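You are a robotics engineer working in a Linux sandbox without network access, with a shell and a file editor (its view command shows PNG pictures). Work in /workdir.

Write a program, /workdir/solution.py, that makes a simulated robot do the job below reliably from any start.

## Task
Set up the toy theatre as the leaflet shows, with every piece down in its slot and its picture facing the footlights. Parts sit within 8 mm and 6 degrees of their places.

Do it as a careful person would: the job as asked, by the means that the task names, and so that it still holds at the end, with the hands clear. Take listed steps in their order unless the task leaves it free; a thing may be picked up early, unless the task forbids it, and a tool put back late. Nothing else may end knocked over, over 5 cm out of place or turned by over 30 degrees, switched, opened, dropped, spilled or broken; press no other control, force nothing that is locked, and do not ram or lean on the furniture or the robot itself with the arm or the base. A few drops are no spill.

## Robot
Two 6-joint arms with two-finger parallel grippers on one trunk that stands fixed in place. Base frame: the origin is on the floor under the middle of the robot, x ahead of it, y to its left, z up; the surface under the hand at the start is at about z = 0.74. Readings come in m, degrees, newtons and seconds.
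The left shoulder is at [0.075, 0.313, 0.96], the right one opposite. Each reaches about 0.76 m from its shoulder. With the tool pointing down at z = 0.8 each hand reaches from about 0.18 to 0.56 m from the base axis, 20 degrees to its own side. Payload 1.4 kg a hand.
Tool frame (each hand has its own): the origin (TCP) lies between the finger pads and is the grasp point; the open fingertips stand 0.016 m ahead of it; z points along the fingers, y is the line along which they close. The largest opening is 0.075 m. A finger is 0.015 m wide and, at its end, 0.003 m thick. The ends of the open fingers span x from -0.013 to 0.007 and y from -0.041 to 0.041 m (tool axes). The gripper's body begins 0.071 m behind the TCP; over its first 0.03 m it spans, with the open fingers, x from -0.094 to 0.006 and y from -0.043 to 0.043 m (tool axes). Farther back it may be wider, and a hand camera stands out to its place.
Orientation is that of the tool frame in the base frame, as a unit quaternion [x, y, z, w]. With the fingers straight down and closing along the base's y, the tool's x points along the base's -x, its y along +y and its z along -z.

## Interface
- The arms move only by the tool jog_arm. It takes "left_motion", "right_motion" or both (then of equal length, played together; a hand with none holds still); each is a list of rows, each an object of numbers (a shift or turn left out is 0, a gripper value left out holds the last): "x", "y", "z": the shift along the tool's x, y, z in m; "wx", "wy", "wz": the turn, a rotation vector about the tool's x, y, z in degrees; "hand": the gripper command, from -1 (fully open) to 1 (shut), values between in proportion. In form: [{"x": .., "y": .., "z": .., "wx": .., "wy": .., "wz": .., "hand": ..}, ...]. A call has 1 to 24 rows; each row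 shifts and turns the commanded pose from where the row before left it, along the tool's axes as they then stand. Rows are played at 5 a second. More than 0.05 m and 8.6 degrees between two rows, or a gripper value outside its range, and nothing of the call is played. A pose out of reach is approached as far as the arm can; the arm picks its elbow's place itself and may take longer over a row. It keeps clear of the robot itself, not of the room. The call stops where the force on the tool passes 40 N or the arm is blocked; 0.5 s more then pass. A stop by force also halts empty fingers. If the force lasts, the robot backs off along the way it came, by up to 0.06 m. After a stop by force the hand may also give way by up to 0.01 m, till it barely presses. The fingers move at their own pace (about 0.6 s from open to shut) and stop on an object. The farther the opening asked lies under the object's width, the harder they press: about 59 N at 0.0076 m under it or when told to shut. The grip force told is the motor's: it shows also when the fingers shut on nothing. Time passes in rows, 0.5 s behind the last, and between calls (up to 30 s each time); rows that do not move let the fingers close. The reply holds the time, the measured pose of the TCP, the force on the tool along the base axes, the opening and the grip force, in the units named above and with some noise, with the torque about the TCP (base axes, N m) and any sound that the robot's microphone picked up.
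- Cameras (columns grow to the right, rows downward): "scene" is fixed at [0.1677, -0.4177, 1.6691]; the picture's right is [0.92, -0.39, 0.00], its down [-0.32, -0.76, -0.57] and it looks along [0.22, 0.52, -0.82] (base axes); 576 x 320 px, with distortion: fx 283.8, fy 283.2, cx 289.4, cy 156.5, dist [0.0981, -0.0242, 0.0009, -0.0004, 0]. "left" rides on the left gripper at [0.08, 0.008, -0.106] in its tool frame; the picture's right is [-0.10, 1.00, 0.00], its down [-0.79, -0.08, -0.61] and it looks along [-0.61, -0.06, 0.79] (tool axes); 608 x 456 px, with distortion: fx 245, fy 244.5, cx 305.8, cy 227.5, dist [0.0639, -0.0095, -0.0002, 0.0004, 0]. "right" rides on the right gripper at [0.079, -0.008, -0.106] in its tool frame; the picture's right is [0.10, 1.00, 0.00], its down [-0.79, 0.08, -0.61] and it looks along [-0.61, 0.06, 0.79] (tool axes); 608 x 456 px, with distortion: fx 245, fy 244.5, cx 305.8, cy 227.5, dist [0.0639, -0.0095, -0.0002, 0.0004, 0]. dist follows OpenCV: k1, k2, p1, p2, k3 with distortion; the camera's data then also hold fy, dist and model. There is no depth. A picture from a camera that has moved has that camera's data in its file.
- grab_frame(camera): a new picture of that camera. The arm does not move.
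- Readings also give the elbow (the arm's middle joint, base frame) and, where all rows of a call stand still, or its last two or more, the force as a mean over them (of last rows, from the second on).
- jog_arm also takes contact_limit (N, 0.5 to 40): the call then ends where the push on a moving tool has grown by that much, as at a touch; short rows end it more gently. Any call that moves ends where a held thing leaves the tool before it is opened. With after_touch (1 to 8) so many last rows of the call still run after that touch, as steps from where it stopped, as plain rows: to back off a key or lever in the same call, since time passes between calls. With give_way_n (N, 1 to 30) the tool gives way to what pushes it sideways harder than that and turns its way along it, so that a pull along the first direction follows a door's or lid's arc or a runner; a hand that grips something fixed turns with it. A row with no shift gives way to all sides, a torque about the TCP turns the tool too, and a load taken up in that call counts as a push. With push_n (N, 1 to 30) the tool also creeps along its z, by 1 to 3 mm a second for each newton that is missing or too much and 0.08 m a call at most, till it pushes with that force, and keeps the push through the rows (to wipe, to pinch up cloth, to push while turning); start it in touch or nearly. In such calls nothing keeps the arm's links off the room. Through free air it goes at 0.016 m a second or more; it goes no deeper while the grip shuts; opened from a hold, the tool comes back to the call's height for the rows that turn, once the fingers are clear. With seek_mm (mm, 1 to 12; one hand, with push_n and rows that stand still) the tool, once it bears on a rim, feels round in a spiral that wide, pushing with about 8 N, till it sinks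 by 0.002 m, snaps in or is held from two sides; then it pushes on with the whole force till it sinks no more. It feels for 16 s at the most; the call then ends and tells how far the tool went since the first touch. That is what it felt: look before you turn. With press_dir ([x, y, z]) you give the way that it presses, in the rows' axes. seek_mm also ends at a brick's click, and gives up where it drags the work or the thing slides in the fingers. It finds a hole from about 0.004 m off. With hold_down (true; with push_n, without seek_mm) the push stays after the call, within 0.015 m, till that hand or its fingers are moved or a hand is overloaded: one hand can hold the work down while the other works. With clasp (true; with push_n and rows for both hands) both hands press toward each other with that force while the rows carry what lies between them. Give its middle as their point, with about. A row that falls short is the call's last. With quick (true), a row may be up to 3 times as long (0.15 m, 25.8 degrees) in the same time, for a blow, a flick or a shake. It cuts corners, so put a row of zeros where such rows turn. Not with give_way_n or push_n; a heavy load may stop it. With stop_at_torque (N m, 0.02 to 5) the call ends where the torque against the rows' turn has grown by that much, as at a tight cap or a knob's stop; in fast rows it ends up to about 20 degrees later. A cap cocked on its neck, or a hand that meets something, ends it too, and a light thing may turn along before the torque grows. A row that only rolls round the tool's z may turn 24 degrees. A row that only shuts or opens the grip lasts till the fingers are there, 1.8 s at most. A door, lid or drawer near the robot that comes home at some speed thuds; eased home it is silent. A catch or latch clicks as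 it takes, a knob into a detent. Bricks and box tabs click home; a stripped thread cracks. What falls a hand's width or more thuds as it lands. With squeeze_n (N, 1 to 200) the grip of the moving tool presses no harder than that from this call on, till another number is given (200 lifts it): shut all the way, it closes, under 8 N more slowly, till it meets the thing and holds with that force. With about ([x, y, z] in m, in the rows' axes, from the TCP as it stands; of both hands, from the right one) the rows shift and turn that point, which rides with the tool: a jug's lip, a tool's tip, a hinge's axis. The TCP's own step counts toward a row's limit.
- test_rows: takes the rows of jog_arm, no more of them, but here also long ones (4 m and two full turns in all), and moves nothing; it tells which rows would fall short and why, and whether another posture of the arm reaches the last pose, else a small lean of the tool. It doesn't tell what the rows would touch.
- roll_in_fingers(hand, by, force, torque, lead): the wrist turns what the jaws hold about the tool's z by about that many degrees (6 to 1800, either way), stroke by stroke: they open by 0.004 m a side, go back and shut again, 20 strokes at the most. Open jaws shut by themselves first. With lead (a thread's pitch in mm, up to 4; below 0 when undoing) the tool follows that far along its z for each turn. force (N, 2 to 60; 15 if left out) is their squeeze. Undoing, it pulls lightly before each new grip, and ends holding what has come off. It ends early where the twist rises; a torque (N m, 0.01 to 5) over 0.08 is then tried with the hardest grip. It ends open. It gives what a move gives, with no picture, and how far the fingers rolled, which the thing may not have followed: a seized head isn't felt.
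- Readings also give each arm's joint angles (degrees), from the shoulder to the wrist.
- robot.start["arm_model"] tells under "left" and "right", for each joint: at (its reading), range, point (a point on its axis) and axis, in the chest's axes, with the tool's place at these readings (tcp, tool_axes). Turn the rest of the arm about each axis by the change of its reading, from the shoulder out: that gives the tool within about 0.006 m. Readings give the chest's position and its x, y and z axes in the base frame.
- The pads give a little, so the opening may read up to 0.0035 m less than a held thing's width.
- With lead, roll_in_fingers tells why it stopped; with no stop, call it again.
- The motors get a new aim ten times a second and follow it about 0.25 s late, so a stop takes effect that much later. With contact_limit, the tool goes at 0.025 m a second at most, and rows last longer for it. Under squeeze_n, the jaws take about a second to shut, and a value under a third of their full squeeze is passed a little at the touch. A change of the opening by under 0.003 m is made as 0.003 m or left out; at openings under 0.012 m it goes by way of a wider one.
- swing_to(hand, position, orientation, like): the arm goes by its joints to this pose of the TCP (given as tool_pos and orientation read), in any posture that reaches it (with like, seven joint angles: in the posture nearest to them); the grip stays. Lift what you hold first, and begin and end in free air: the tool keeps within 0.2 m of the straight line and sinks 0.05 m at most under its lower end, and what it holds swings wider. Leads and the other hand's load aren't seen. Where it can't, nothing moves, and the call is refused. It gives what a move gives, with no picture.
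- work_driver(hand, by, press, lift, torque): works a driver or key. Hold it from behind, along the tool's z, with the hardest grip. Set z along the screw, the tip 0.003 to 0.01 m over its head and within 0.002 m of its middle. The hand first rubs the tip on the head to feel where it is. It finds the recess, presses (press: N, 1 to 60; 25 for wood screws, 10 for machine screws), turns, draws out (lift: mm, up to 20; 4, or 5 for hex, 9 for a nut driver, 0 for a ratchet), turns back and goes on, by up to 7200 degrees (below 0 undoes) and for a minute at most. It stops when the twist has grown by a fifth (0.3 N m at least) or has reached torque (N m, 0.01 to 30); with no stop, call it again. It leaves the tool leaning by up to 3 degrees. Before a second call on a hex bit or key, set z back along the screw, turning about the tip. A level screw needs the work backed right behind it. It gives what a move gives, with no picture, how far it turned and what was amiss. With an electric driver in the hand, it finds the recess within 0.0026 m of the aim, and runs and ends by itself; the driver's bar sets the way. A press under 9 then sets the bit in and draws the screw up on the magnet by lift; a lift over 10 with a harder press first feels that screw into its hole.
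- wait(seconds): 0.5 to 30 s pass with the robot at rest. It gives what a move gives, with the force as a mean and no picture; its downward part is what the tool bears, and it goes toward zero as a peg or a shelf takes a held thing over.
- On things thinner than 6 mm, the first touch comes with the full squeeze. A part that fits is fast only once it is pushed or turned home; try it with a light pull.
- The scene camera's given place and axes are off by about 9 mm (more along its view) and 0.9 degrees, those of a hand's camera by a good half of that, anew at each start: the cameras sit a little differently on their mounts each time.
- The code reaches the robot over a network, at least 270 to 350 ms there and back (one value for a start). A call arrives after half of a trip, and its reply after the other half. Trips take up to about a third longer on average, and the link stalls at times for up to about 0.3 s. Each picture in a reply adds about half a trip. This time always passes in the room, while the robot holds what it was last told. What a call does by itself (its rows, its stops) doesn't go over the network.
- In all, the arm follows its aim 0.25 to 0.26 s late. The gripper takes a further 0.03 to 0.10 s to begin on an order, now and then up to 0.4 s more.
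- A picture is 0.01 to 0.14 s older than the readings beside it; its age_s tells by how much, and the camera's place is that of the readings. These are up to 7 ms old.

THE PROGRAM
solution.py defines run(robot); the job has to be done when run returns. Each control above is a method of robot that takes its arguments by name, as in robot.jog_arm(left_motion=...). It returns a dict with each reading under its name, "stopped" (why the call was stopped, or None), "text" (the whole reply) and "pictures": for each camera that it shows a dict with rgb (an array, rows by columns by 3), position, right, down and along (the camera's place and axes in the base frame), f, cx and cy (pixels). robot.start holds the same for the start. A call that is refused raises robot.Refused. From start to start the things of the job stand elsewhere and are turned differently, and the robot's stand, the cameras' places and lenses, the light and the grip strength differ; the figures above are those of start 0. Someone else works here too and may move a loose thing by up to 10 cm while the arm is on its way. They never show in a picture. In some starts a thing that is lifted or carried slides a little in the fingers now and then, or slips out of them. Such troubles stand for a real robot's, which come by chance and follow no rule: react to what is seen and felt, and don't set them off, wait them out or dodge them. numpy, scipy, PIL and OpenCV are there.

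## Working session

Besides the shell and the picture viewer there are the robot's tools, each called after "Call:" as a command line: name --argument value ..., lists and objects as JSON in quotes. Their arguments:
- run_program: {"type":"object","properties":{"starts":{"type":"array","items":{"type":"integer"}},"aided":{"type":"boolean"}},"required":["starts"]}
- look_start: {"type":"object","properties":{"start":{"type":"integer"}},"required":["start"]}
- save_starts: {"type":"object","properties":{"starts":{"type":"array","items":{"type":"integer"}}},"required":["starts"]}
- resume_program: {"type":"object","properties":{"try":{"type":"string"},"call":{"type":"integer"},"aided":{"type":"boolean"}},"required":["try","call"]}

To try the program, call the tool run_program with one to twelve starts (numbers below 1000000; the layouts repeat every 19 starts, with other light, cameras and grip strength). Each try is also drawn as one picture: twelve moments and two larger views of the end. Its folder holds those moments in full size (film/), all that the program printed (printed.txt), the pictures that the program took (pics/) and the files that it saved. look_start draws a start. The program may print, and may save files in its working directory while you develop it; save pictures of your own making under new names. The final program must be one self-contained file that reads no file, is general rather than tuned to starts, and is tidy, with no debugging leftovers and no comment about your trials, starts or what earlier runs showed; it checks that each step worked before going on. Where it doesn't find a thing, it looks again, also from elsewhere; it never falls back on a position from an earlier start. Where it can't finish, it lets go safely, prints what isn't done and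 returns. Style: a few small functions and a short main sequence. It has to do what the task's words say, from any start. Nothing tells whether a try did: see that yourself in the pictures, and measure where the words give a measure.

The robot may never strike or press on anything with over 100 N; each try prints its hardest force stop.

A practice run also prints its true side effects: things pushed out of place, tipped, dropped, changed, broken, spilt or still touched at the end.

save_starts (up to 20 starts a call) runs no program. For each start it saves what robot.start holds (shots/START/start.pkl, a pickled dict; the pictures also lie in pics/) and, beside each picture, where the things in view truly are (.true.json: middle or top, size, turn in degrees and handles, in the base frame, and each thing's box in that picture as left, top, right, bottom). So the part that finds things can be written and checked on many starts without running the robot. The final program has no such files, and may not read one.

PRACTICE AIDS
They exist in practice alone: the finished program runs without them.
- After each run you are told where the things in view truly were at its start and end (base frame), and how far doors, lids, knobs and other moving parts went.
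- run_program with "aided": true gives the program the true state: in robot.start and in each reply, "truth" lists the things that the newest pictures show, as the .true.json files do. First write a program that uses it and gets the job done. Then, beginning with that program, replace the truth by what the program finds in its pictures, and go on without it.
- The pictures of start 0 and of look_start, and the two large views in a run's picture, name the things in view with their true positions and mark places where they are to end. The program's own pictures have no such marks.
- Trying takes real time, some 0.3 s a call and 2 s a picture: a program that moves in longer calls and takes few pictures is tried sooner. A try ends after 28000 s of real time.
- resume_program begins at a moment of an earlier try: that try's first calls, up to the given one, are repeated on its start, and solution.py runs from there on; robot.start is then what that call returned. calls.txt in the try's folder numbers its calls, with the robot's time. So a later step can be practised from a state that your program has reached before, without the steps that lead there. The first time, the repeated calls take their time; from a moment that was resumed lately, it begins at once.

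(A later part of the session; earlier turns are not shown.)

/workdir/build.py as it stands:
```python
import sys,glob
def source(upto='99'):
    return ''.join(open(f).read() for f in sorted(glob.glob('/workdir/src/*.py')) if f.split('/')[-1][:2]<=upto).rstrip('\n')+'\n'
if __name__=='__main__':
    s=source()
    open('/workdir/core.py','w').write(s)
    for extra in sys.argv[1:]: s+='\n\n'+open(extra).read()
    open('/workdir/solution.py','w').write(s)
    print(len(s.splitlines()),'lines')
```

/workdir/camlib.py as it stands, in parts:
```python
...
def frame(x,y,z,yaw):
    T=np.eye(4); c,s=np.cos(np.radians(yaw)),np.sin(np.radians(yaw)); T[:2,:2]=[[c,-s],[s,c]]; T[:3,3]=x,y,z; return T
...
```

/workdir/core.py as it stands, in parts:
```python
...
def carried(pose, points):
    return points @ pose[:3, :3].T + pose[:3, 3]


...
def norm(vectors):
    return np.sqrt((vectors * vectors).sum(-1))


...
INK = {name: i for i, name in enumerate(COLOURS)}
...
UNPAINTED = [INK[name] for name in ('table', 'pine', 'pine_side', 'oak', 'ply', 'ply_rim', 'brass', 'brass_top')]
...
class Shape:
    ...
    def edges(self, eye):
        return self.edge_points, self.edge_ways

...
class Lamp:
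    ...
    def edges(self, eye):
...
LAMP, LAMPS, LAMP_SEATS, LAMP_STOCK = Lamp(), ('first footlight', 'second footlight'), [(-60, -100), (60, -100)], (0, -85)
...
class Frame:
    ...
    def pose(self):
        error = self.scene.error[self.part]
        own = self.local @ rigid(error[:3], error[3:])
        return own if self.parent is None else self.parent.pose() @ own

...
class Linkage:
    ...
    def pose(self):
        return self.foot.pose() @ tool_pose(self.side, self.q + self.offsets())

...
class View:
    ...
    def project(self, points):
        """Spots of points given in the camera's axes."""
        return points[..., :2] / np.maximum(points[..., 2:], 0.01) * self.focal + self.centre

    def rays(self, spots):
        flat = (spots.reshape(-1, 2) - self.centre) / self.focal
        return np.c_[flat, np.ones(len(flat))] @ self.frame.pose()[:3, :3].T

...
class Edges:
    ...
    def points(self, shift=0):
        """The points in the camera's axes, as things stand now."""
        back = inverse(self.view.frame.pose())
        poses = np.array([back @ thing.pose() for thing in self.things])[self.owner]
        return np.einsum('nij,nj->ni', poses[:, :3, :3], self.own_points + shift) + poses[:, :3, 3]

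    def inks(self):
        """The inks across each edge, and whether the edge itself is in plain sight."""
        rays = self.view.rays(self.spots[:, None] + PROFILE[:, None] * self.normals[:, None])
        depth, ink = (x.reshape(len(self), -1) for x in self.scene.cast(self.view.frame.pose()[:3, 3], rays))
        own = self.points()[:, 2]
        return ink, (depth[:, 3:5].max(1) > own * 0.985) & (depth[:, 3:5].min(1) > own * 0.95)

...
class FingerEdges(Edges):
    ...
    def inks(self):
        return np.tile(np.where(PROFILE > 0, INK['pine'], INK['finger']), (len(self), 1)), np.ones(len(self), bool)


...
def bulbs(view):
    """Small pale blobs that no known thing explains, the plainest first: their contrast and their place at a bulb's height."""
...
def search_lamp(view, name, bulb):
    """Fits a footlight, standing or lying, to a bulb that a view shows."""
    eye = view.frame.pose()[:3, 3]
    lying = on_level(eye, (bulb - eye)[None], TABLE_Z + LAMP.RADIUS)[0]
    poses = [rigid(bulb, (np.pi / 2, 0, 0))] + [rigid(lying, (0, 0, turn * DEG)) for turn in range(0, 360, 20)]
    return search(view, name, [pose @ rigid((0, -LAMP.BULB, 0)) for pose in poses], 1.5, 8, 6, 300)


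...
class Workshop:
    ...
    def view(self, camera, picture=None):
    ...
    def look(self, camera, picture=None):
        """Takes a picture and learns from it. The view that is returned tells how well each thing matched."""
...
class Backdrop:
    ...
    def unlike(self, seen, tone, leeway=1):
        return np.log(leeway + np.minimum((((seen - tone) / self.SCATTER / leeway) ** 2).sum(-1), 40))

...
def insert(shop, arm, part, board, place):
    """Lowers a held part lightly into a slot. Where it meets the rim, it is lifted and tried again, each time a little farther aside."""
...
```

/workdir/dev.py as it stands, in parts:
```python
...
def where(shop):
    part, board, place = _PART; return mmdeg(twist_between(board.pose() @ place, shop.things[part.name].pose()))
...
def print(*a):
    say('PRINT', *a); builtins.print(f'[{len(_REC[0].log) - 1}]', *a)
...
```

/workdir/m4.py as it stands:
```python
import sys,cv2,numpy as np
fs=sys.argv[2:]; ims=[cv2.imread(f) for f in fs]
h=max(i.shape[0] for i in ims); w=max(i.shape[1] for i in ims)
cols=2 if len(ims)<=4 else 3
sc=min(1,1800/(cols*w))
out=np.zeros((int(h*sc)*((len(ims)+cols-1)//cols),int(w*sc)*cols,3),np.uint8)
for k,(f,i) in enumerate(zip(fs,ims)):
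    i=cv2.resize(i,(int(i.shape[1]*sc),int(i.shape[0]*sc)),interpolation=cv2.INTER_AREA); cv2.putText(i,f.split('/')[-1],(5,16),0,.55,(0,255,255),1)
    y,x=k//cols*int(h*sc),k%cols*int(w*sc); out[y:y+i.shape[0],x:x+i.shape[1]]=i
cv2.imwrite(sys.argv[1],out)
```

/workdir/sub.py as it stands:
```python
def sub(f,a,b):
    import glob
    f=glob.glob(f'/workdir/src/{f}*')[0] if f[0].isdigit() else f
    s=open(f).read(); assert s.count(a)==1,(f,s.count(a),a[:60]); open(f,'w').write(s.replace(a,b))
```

View /workdir/tmp/m.jpg

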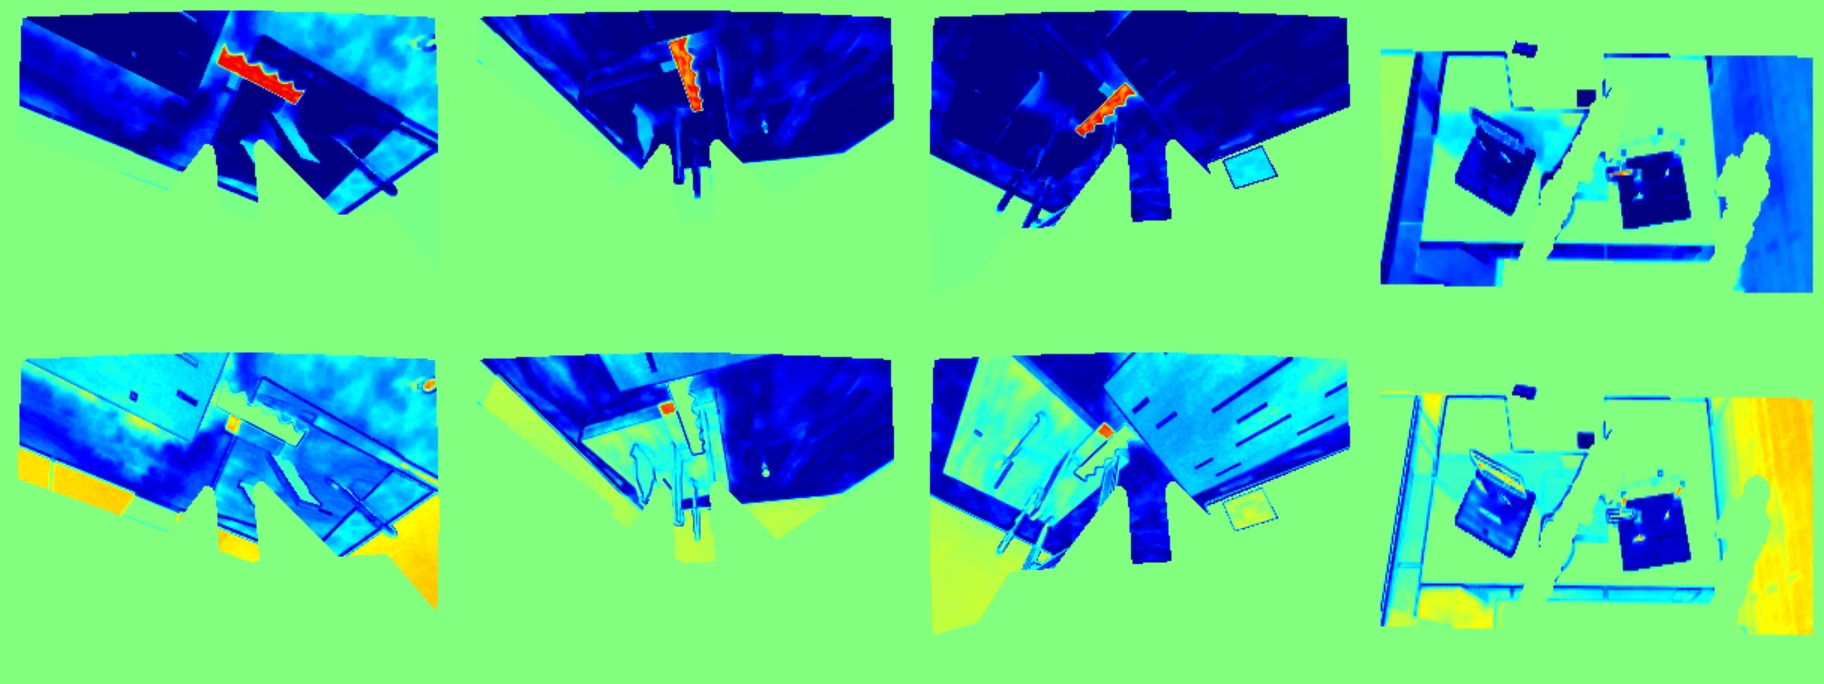

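```bash
cd /workdir && python3 - <<'EOF'
from sub import sub
sub('30', "        ink = np.where(np.abs(eye[0] + depth * rays[:, 0] - 0.5) < 0.42, INK['table'], INK['unknown'])",
 "        ink = np.where((np.abs(eye[:2] + depth[:, None] * rays[:, :2] - [0.48, 0.03]) < [0.34, 0.68]).all(1), INK['table'], INK['unknown'])")
sub('84', '''        self.favour = np.array([(unlike_ground - self.unlike(seen, tone, 1 if kind in UNPAINTED else 2.2)) * clear
                                for kind, tone in enumerate(inks + self.TOP_LIGHT)])
''', '''        inks += self.TOP_LIGHT
        inks[INK['ply']] = grounds[INK['pine']]
        self.favour = np.array([np.maximum(unlike_ground - self.unlike(seen, tone, 1 if kind in UNPAINTED else 2.2), -1.5) * clear
                                for kind, tone in enumerate(inks)])
''')
EOF
python3 build.py; python3 tmp/f1.py 014_start20 & python3 tmp/f1.py 014_start24; wait
```

```text
2060 lines
teal wave est [437.33 -74.25 777.07] n [-0.1 -0.   1. ] true [442. -76. 774.] [3.65 1.57 1.57] 7s 3s
teal wave est [ 371.56 -215.52  777.43] n [-0.12  0.03  0.99] true [ 375. -212.  774.] [3.54 2.87 0.54] 10s 4s
blue wave est [280.33 333.64 742.5 ] n [ 0. -0. -1.] true [286. 331. 742.] [3.86 3.84 3.81] 4s 3s
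blue wave est [385.03 155.57 778.95] n [ 0.04 -0.68 -0.73] true [387. 160. 786.] [5.34 5.1  5.03] 7s 4s
ship est [ 251.43 -131.12  743.72] n [-0.    0.02  1.  ] true [ 255. -129.  742.] [5.53 5.49 5.44] 7s 3s
castle est [618.22 374.64 743.01] n [-0.01  0.    1.  ] true [624. 372. 742.] [5.45 5.13 2.87] 17s 4s
castle est [380.68 149.55 791.43] n [-0.48 -0.41 -0.78] true [396. 240. 797.] [4.85 4.57 4.39] 3s 3s
tree est [609.19 319.67 776.82] n [ 0.29 -0.42 -0.86] true [530. 190. 936.] [5.37 5.3  5.22] 13s 4s
lighthouse est [ 396.38 -192.52  787.67] n [ 0.06 -0.08  0.99] true [ 399. -191.  786.] [4.37 4.24 3.72] 15s 3s
tree est [ 244.36 -157.95  747.41] n [ 0.04 -0.07 -1.  ] true [ 246. -153.  747.] [5.97 5.94 5.87] 5s 3s
arch est [423.03 138.85 794.14] n [ 0.03 -0.02 -1.  ] true [433. 135. 790.] [3.84 3.79 3.13] 9s 4s
cliff est [ 250.5  -156.33  747.44] n [-0.02 -0.16 -0.99] true [284. 119. 766.] [5.31 5.28 5.19] 2s 3s
sky est [462.52  46.   790.5 ] n [-0. -0. -1.] true [470.  53. 793.] [0.77 0.71 0.62] 6s 3s
```

```bash
cd /workdir && sed -n '/second footlight/,/DROPPED teal/p' runs/014_start20/dev.txt | grep -A8 "TAKE  second" | cut -c1-160; grep -B1 -A1 "search_lamp" runs/014_start24/dev.txt | cut -c1-140 | tail -32; ls runs/014_start20/v04*; 
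```

```text
[37 86s] TAKE  second footlight
[37 86s]   first_grip  second footlight -> (4.93 right 5) cpu 0.2
[37 86s]   grip [-2. 20.  0.] z [ 0.17 -0.98  0.  ] y [0. 0. 1.]
[37 86s] GRASP  right second footlight 5 [0. 0. 0.]
[41 97s] look right right h:0.89 second :0.42 
[41 97s] PRINT second footlight the second footlight is not seen where it was
[41 97s] TAKE  teal wave
[41 97s]   first_grip  teal wave -> (8.22 left 167) cpu 0.1
[41 97s]   grip [-52.  24.   0.] z [ 0.5  -0.87  0.  ] y [-0. -0. -1.]
[16 38s] look right stage:0.89 left ho:0.84 castle:0.52 right h:0.47 leaflet:0.78 
[16 38s]   search_lamp  first footlight  -> False cpu 0.9
[18 44s] look left left ho:0.91 leaflet:0.77 
--
[33 89s] look left right h:0.98 
[33 89s]   search_lamp  first footlight  -> True cpu 0.9
[33 89s] FIND_LAMP  second footlight
--
[43 121s] look left stage:1.00 leaflet:0.97 
[43 121s]   search_lamp  second footlight  -> False cpu 0.9
[45 128s] look left leaflet:0.68 
--
[50 138s] look left  
[50 138s]   search_lamp  second footlight  -> False cpu 0.9
[52 142s] look left left ho:0.91 
--
[60 158s] look left left ho:0.82 right h:0.84 stage:0.95 leaflet:0.89 
[60 158s]   search_lamp  second footlight  -> True cpu 0.9
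[60 158s] TAKE  first footlight
runs/014_start20/v041_right.jpg
runs/014_start20/v046_left.jpg
runs/014_start20/v048_left.jpg
```

```bash
cd /workdir && grep -A1 "look" runs/014_start20/dev.txt | sed -n 1,30p | grep "search_lamp\|second"| head; R=runs/014_start24; python3 m4.py tmp/m.jpg runs/014_start20/v041_right.jpg $R/v016_right.jpg $R/v043_left.jpg $R/v050_left.jpg $R/v060_left.jpg runs/013_start23/v030_right.jpg runs/013_start23/v033_right.jpg runs/013_start23/v035_right.jpg runs/013_start21/v018_left.jpg
```

```text
[16 41s]   search_lamp  first footlight  -> True cpu 0.8
[18 48s]   search_lamp  second footlight  -> True cpu 0.7
[37 86s] look scene right h:0.95 left ho:0.96 stage:0.97 second :1.00 leaflet:0.92 
[37 86s] TAKE  second footlight
[41 97s] look right right h:0.89 second :0.42 
[41 97s] PRINT second footlight the second footlight is not seen where it was[ WARN:0@0.026] global loadsave.cpp:275 findDecoder imread_('runs/013_start21/v018_left.jpg'): can't open/read file: check file path/integrity
Traceback (most recent call last):
  File "/workdir/m4.py", line 3, in <module>
    h=max(i.shape[0] for i in ims); w=max(i.shape[1] for i in ims)
  File "/workdir/m4.py", line 3, in <genexpr>
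    h=max(i.shape[0] for i in ims); w=max(i.shape[1] for i in ims)
          ^^^^^^^
AttributeError: 'NoneType' object has no attribute 'shape'
```

View /workdir/tmp/m.jpg

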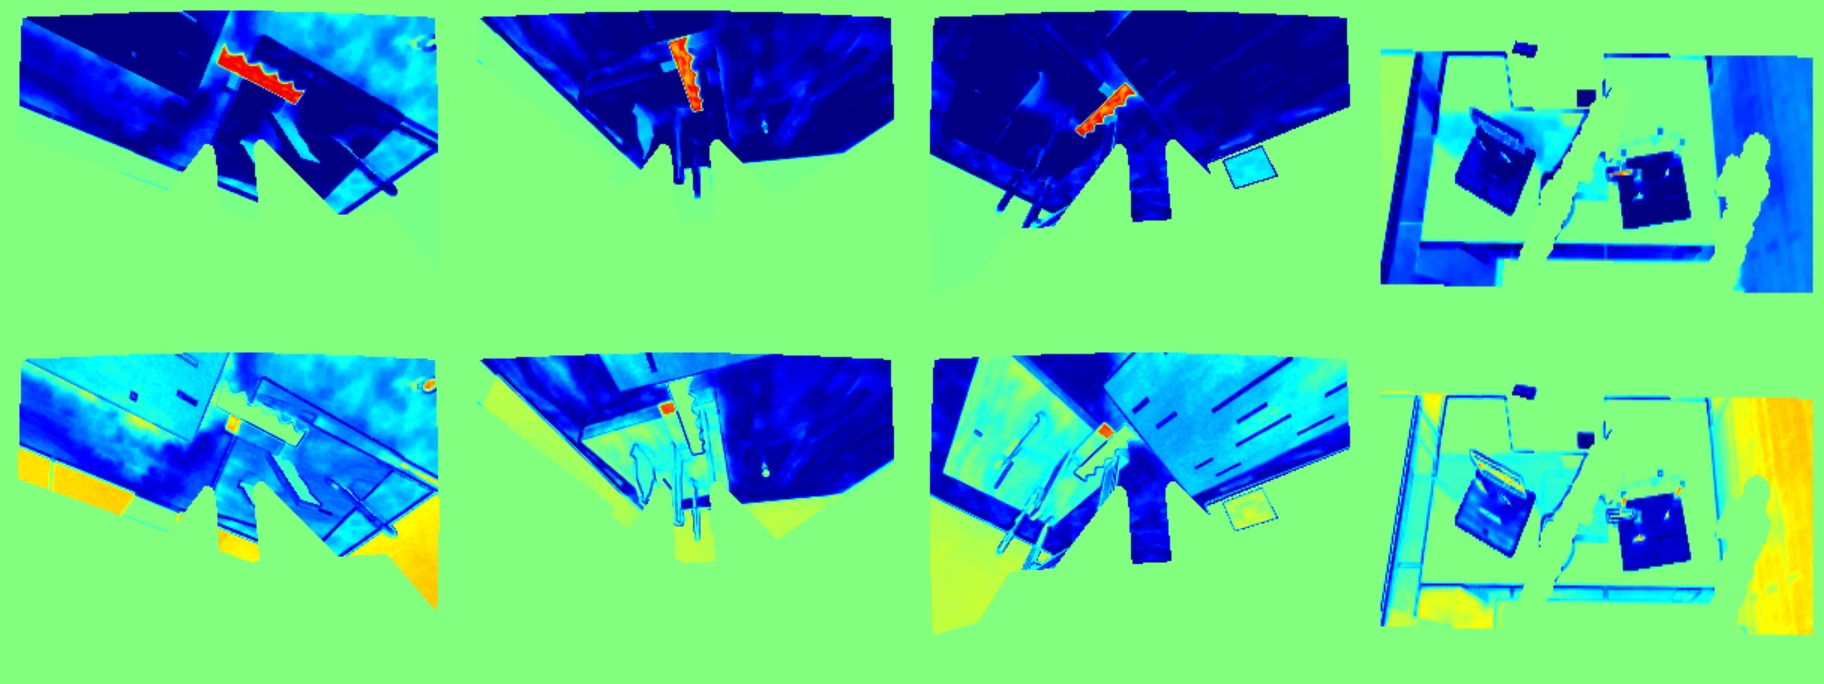

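```bash
cd /workdir && R=runs/014_start24; python3 m4.py tmp/m.jpg runs/014_start20/v041_right.jpg $R/v016_right.jpg $R/v043_left.jpg $R/v050_left.jpg $R/v060_left.jpg runs/013_start23/v030_right.jpg runs/013_start23/v033_right.jpg runs/013_start23/v035_right.jpg runs/013_start21/v018_*.jpg
```

```text
(no output)
```

View /workdir/tmp/m.jpg

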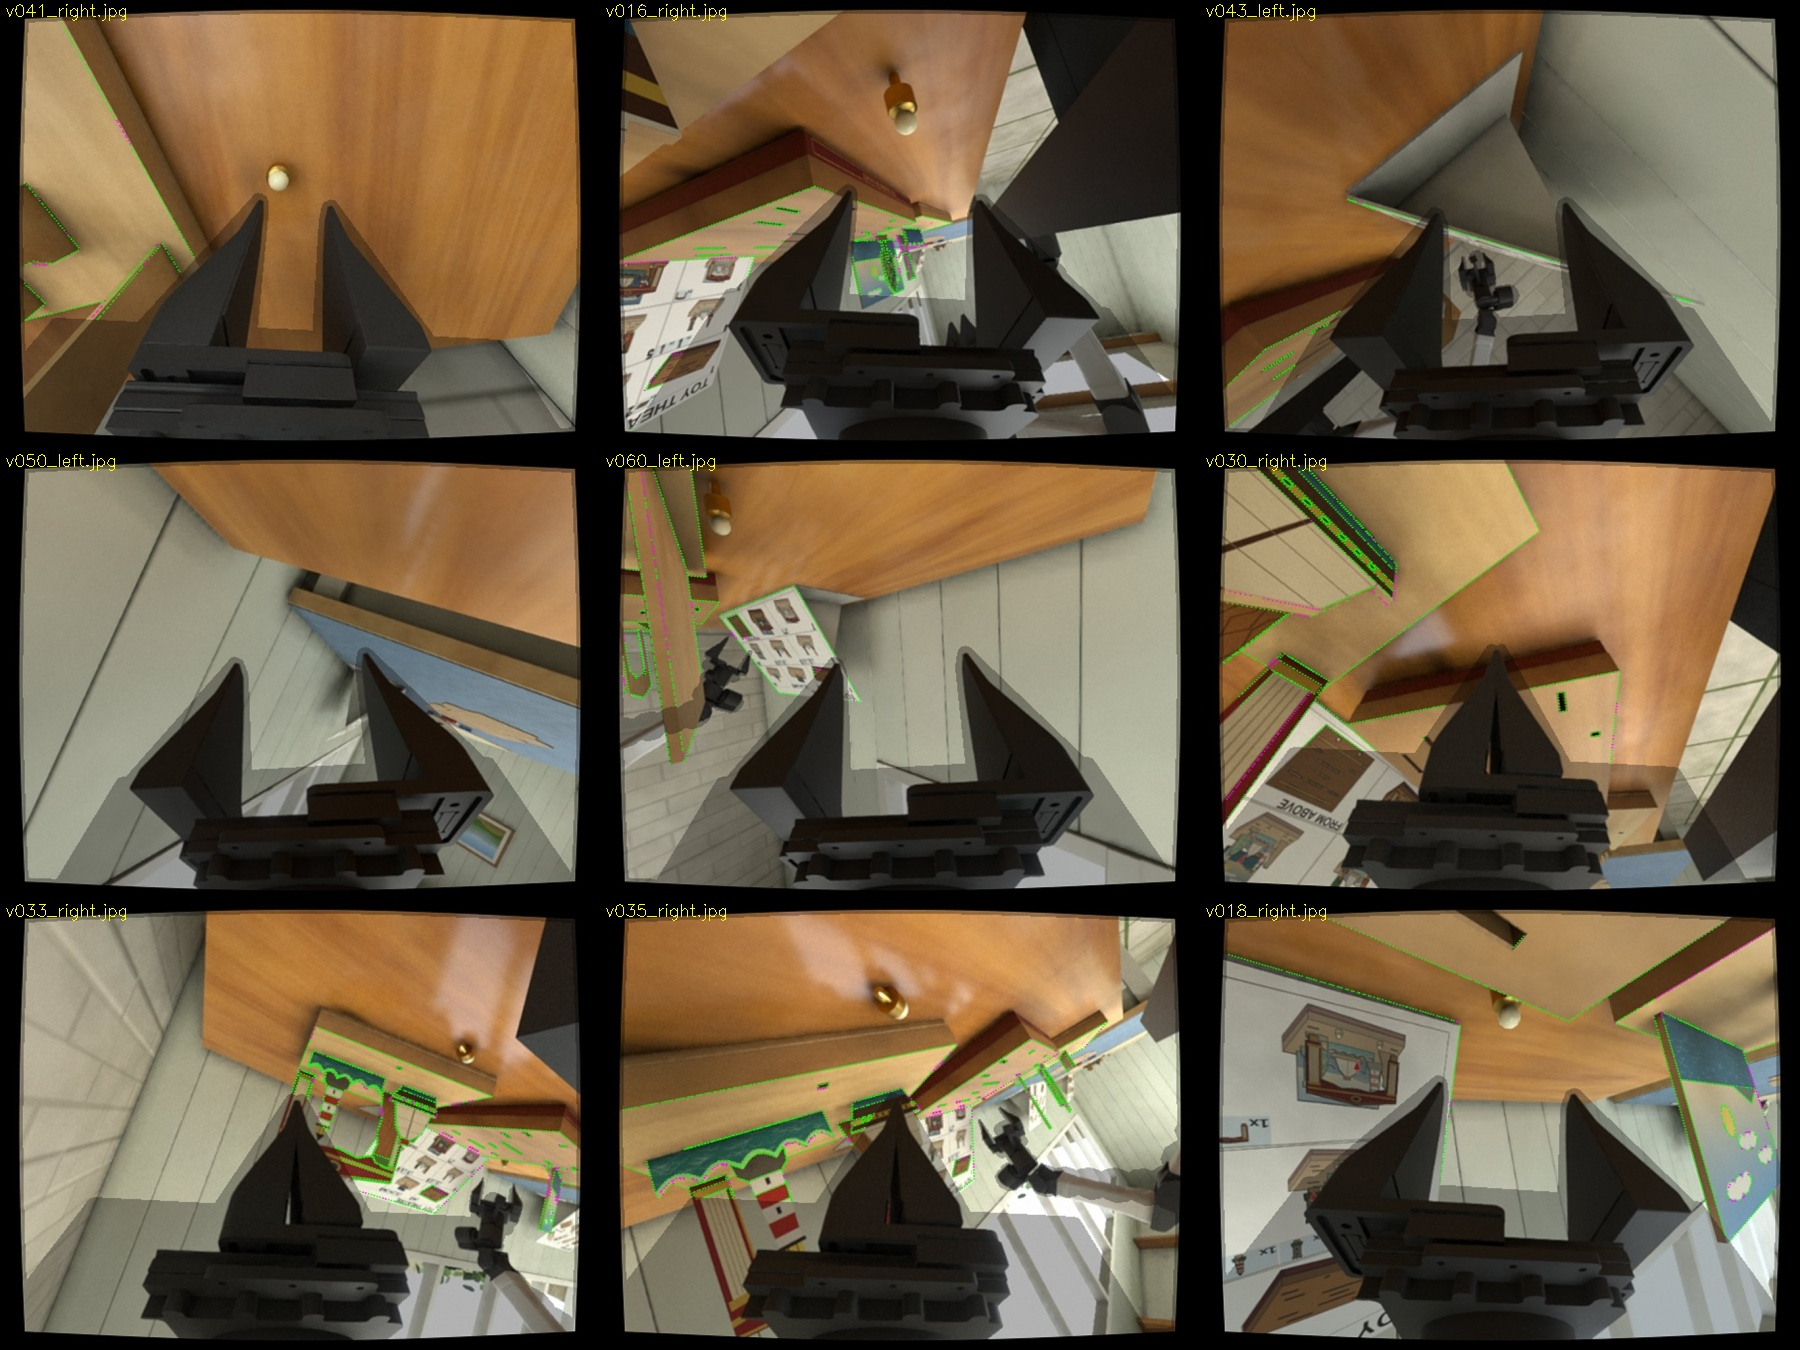

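```bash
cd /workdir && cat > tmp/l1.py <<'EOF'
import sys,re,time; sys.path.insert(0,'/workdir')
import core as g, numpy as np, cv2, runlib
np.set_printoptions(linewidth=200,suppress=True,precision=2)
cases=[('014_start20',41,(.6,-.244,1)),('014_start24',16,(.248,-.161,1)),('014_start24',60,(.485,.381,1)),('013_start23',33,(.309,-.271,0)),('013_start23',35,(.309,-.271,0)),('013_start23',50,(.309,-.271,0)),
 ('013_start21',18,(.597,.07,1)),('013_start21',31,(.597,.07,1)),('013_start21',16,(.262,-.196,1)),('013_start23',16,(.267,-.262,1)),('013_start23',18,(.563,.364,1)),('013_start23',21,(.267,-.262,1)),('013_start23',23,(.267,-.262,1)),('014_start24',97,(.225,0,0)),('014_start24',221,(.225,0,0)),('014_start24',43,None),('014_start24',50,None),('012',38,None)]
ims=[]; fits=[]
_bf=g.best_fit
def bf(view,things,*a,**k):
    f=_bf(view,things,*a,**k)
    if f and things[0].shape is g.LAMP:
        view.frame.scene.error=f.error; fits.append((f,view.project(f.edges.points()),things[0].pose())); view.frame.scene.error=0*f.error
    return f
g.best_fit=bf; runs={}
for run,c,T in cases:
    R=runs.get(run) or runs.setdefault(run,runlib.Run(run))
    shop,cam,pic=R.shop(c,vars(g))
    for n in g.LAMPS:
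        if n in shop.things and (T is None or g.norm(shop.things[n].pose()[:2,3]-T[:2])<.03): del shop.things[n]
    v=shop.look(cam,pic); B=[b for b in g.bulbs(v) if T is None or g.norm(b[1][:2]-T[:2])<.07]
    if not B: print(run,c,'no bulb'); continue
    fits.clear(); ok=g.search_lamp(v,'first footlight',B[0][1])
    if not fits: print(run,c,'no fit'); continue
    f,sp,P=max(fits,key=lambda x:x[0].merit)
    print(run,c,f'contrast {B[0][0]:.2f}',ok,f'share {f.share:.2f} merit {f.merit:.1f} n {len(sp)}', 'est',g.carried(P,g.LAMP.middle)*1000,P[:3,1],'true',T)
    m=sp.mean(0).round().astype(int); im=cv2.getRectSubPix(np.uint8(np.clip(v.rgb,0,255))[...,::-1].copy(),(81,81),tuple(map(float,m))); im=cv2.resize(im,None,fx=4,fy=4,interpolation=cv2.INTER_CUBIC)
    for s,gd,pl in zip(sp,f.good,f.edges.plain): cv2.circle(im,tuple(np.int32((s-m+40.5)*4)),2 if pl else 3,(0,255,0) if gd else (255,0,255),-1)
    cv2.putText(im,f'{run[-2:]}:{c} {f.share:.2f}',(3,14),0,.5,(255,255,0)); ims.append(im)
ims+=[0*ims[0]]*(-len(ims)%6); cv2.imwrite('tmp/m.jpg',np.vstack([np.hstack(ims[i:i+6]) for i in range(0,len(ims),6)]))
EOF
python3 tmp/l1.py
```

```text
014_start20 41 contrast 0.52 True share 0.90 merit 20.3 n 51 est [ 595.06 -241.1   760.14] [0. 0. 1.] true (0.6, -0.244, 1)
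014_start24 16 contrast 0.24 False share 0.66 merit 15.0 n 69 est [ 247.72 -158.55  760.03] [-0. -0.  1.] true (0.248, -0.161, 1)
014_start24 60 contrast 0.39 True share 0.69 merit 14.6 n 61 est [485.3  373.4  760.06] [-0.  0.  1.] true (0.485, 0.381, 1)
013_start23 33 contrast 0.30 False share 0.55 merit 5.2 n 35 est [ 323.77 -259.97  748.96] [-0.9   0.43 -0.  ] true (0.309, -0.271, 0)
013_start23 35 contrast 0.21 False share 0.56 merit 5.3 n 37 est [ 308.84 -268.06  748.84] [ 0.36  0.93 -0.  ] true (0.309, -0.271, 0)
013_start23 50 contrast 0.57 True share 0.84 merit 23.9 n 68 est [ 306.94 -271.68  748.99] [ 0.33  0.94 -0.  ] true (0.309, -0.271, 0)
013_start21 18 contrast 0.39 False share 0.67 merit 12.7 n 51 est [598.88  76.66 760.06] [-0. -0.  1.] true (0.597, 0.07, 1)
013_start21 31 contrast 0.31 True share 0.88 merit 26.8 n 72 est [598.38  80.98 760.05] [-0. -0.  1.] true (0.597, 0.07, 1)
013_start21 16 contrast 0.50 True share 0.91 merit 25.7 n 64 est [ 261.81 -192.08  760.13] [-0.  0.  1.] true (0.262, -0.196, 1)
013_start23 16 contrast 0.52 True share 0.84 merit 23.3 n 66 est [ 266.08 -262.86  760.12] [-0. -0.  1.] true (0.267, -0.262, 1)
013_start23 18 contrast 0.25 True share 0.83 merit 23.3 n 69 est [560.76 363.89 760.07] [-0. -0.  1.] true (0.563, 0.364, 1)
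013_start23 21 contrast 0.50 True share 0.88 merit 20.7 n 54 est [ 266.33 -261.64  760.13] [-0.  0.  1.] true (0.267, -0.262, 1)
013_start23 23 contrast 0.47 True share 0.90 merit 21.3 n 53 est [ 265.65 -261.49  760.13] [-0. -0.  1.] true (0.267, -0.262, 1)
014_start24 97 contrast 0.34 False share 0.57 merit 9.0 n 54 est [223.83  -2.02 749.01] [ 0.16 -0.99 -0.  ] true (0.225, 0, 0)
014_start24 221 contrast 0.42 True share 0.76 merit 14.1 n 46 est [220.55  -2.55 748.96] [ 0.28 -0.96 -0.  ] true (0.225, 0, 0)
014_start24 43 no bulb
014_start24 50 contrast 0.17 False share 0.61 merit 4.1 n 31 est [746.   641.72 749.06] [0.37 0.93 0.  ] true None
012 38 contrast 0.38 True share 0.76 merit 19.6 n 69 est [550.96 298.98 760.05] [-0. -0.  1.] true None
```

View /workdir/tmp/m.jpg

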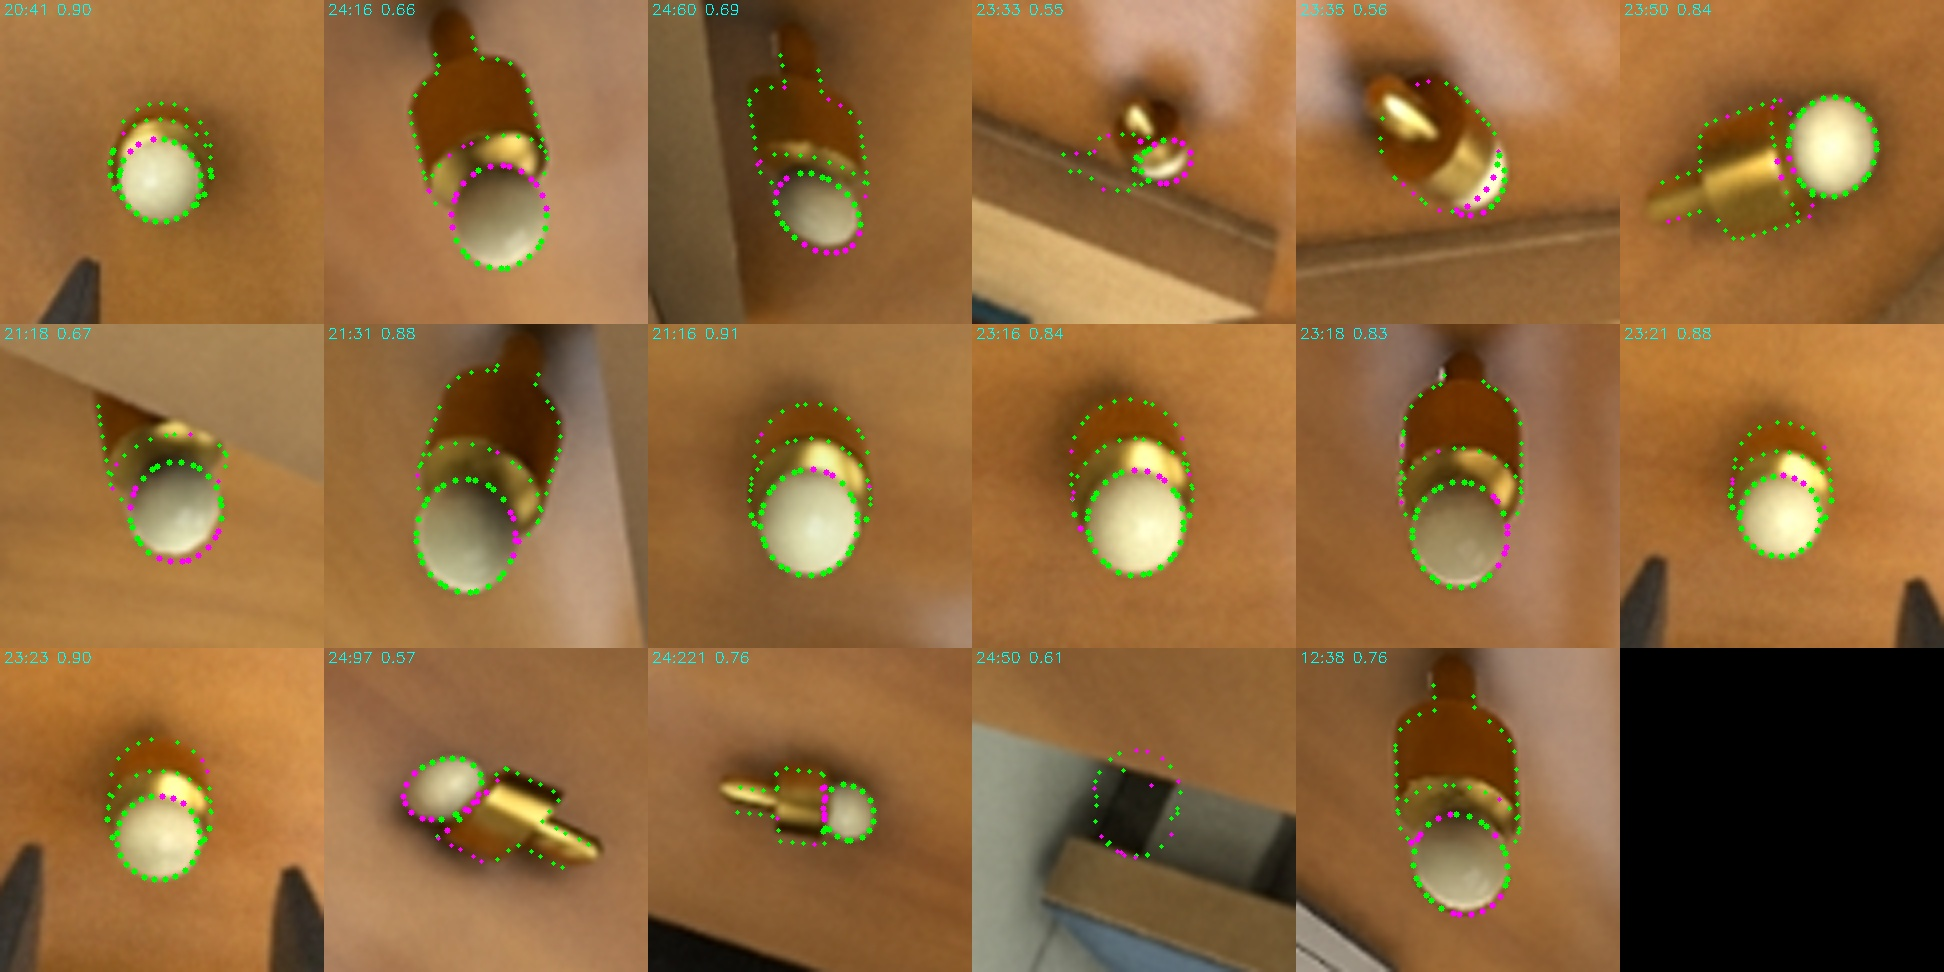

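```bash
cd /workdir && wc -l src/* && ls runs
```

```text
    68 src/00_head.py
   256 src/10_things.py
   115 src/20_arm.py
   151 src/30_scene.py
   257 src/40_vision.py
   126 src/50_motion.py
   162 src/60_paths.py
   272 src/70_looking.py
   198 src/80_grips.py
    73 src/84_fallen.py
    66 src/85_finding.py
   250 src/90_actions.py
    66 src/99_main.py
  2060 total
002_start6
003_start9
004_start13
005_start13
006_start13
006_start32
007_start13
008_start13
009_start13
010_start13
011_start11
012_start0
013_start21
013_start23
014_start20
014_start24
```

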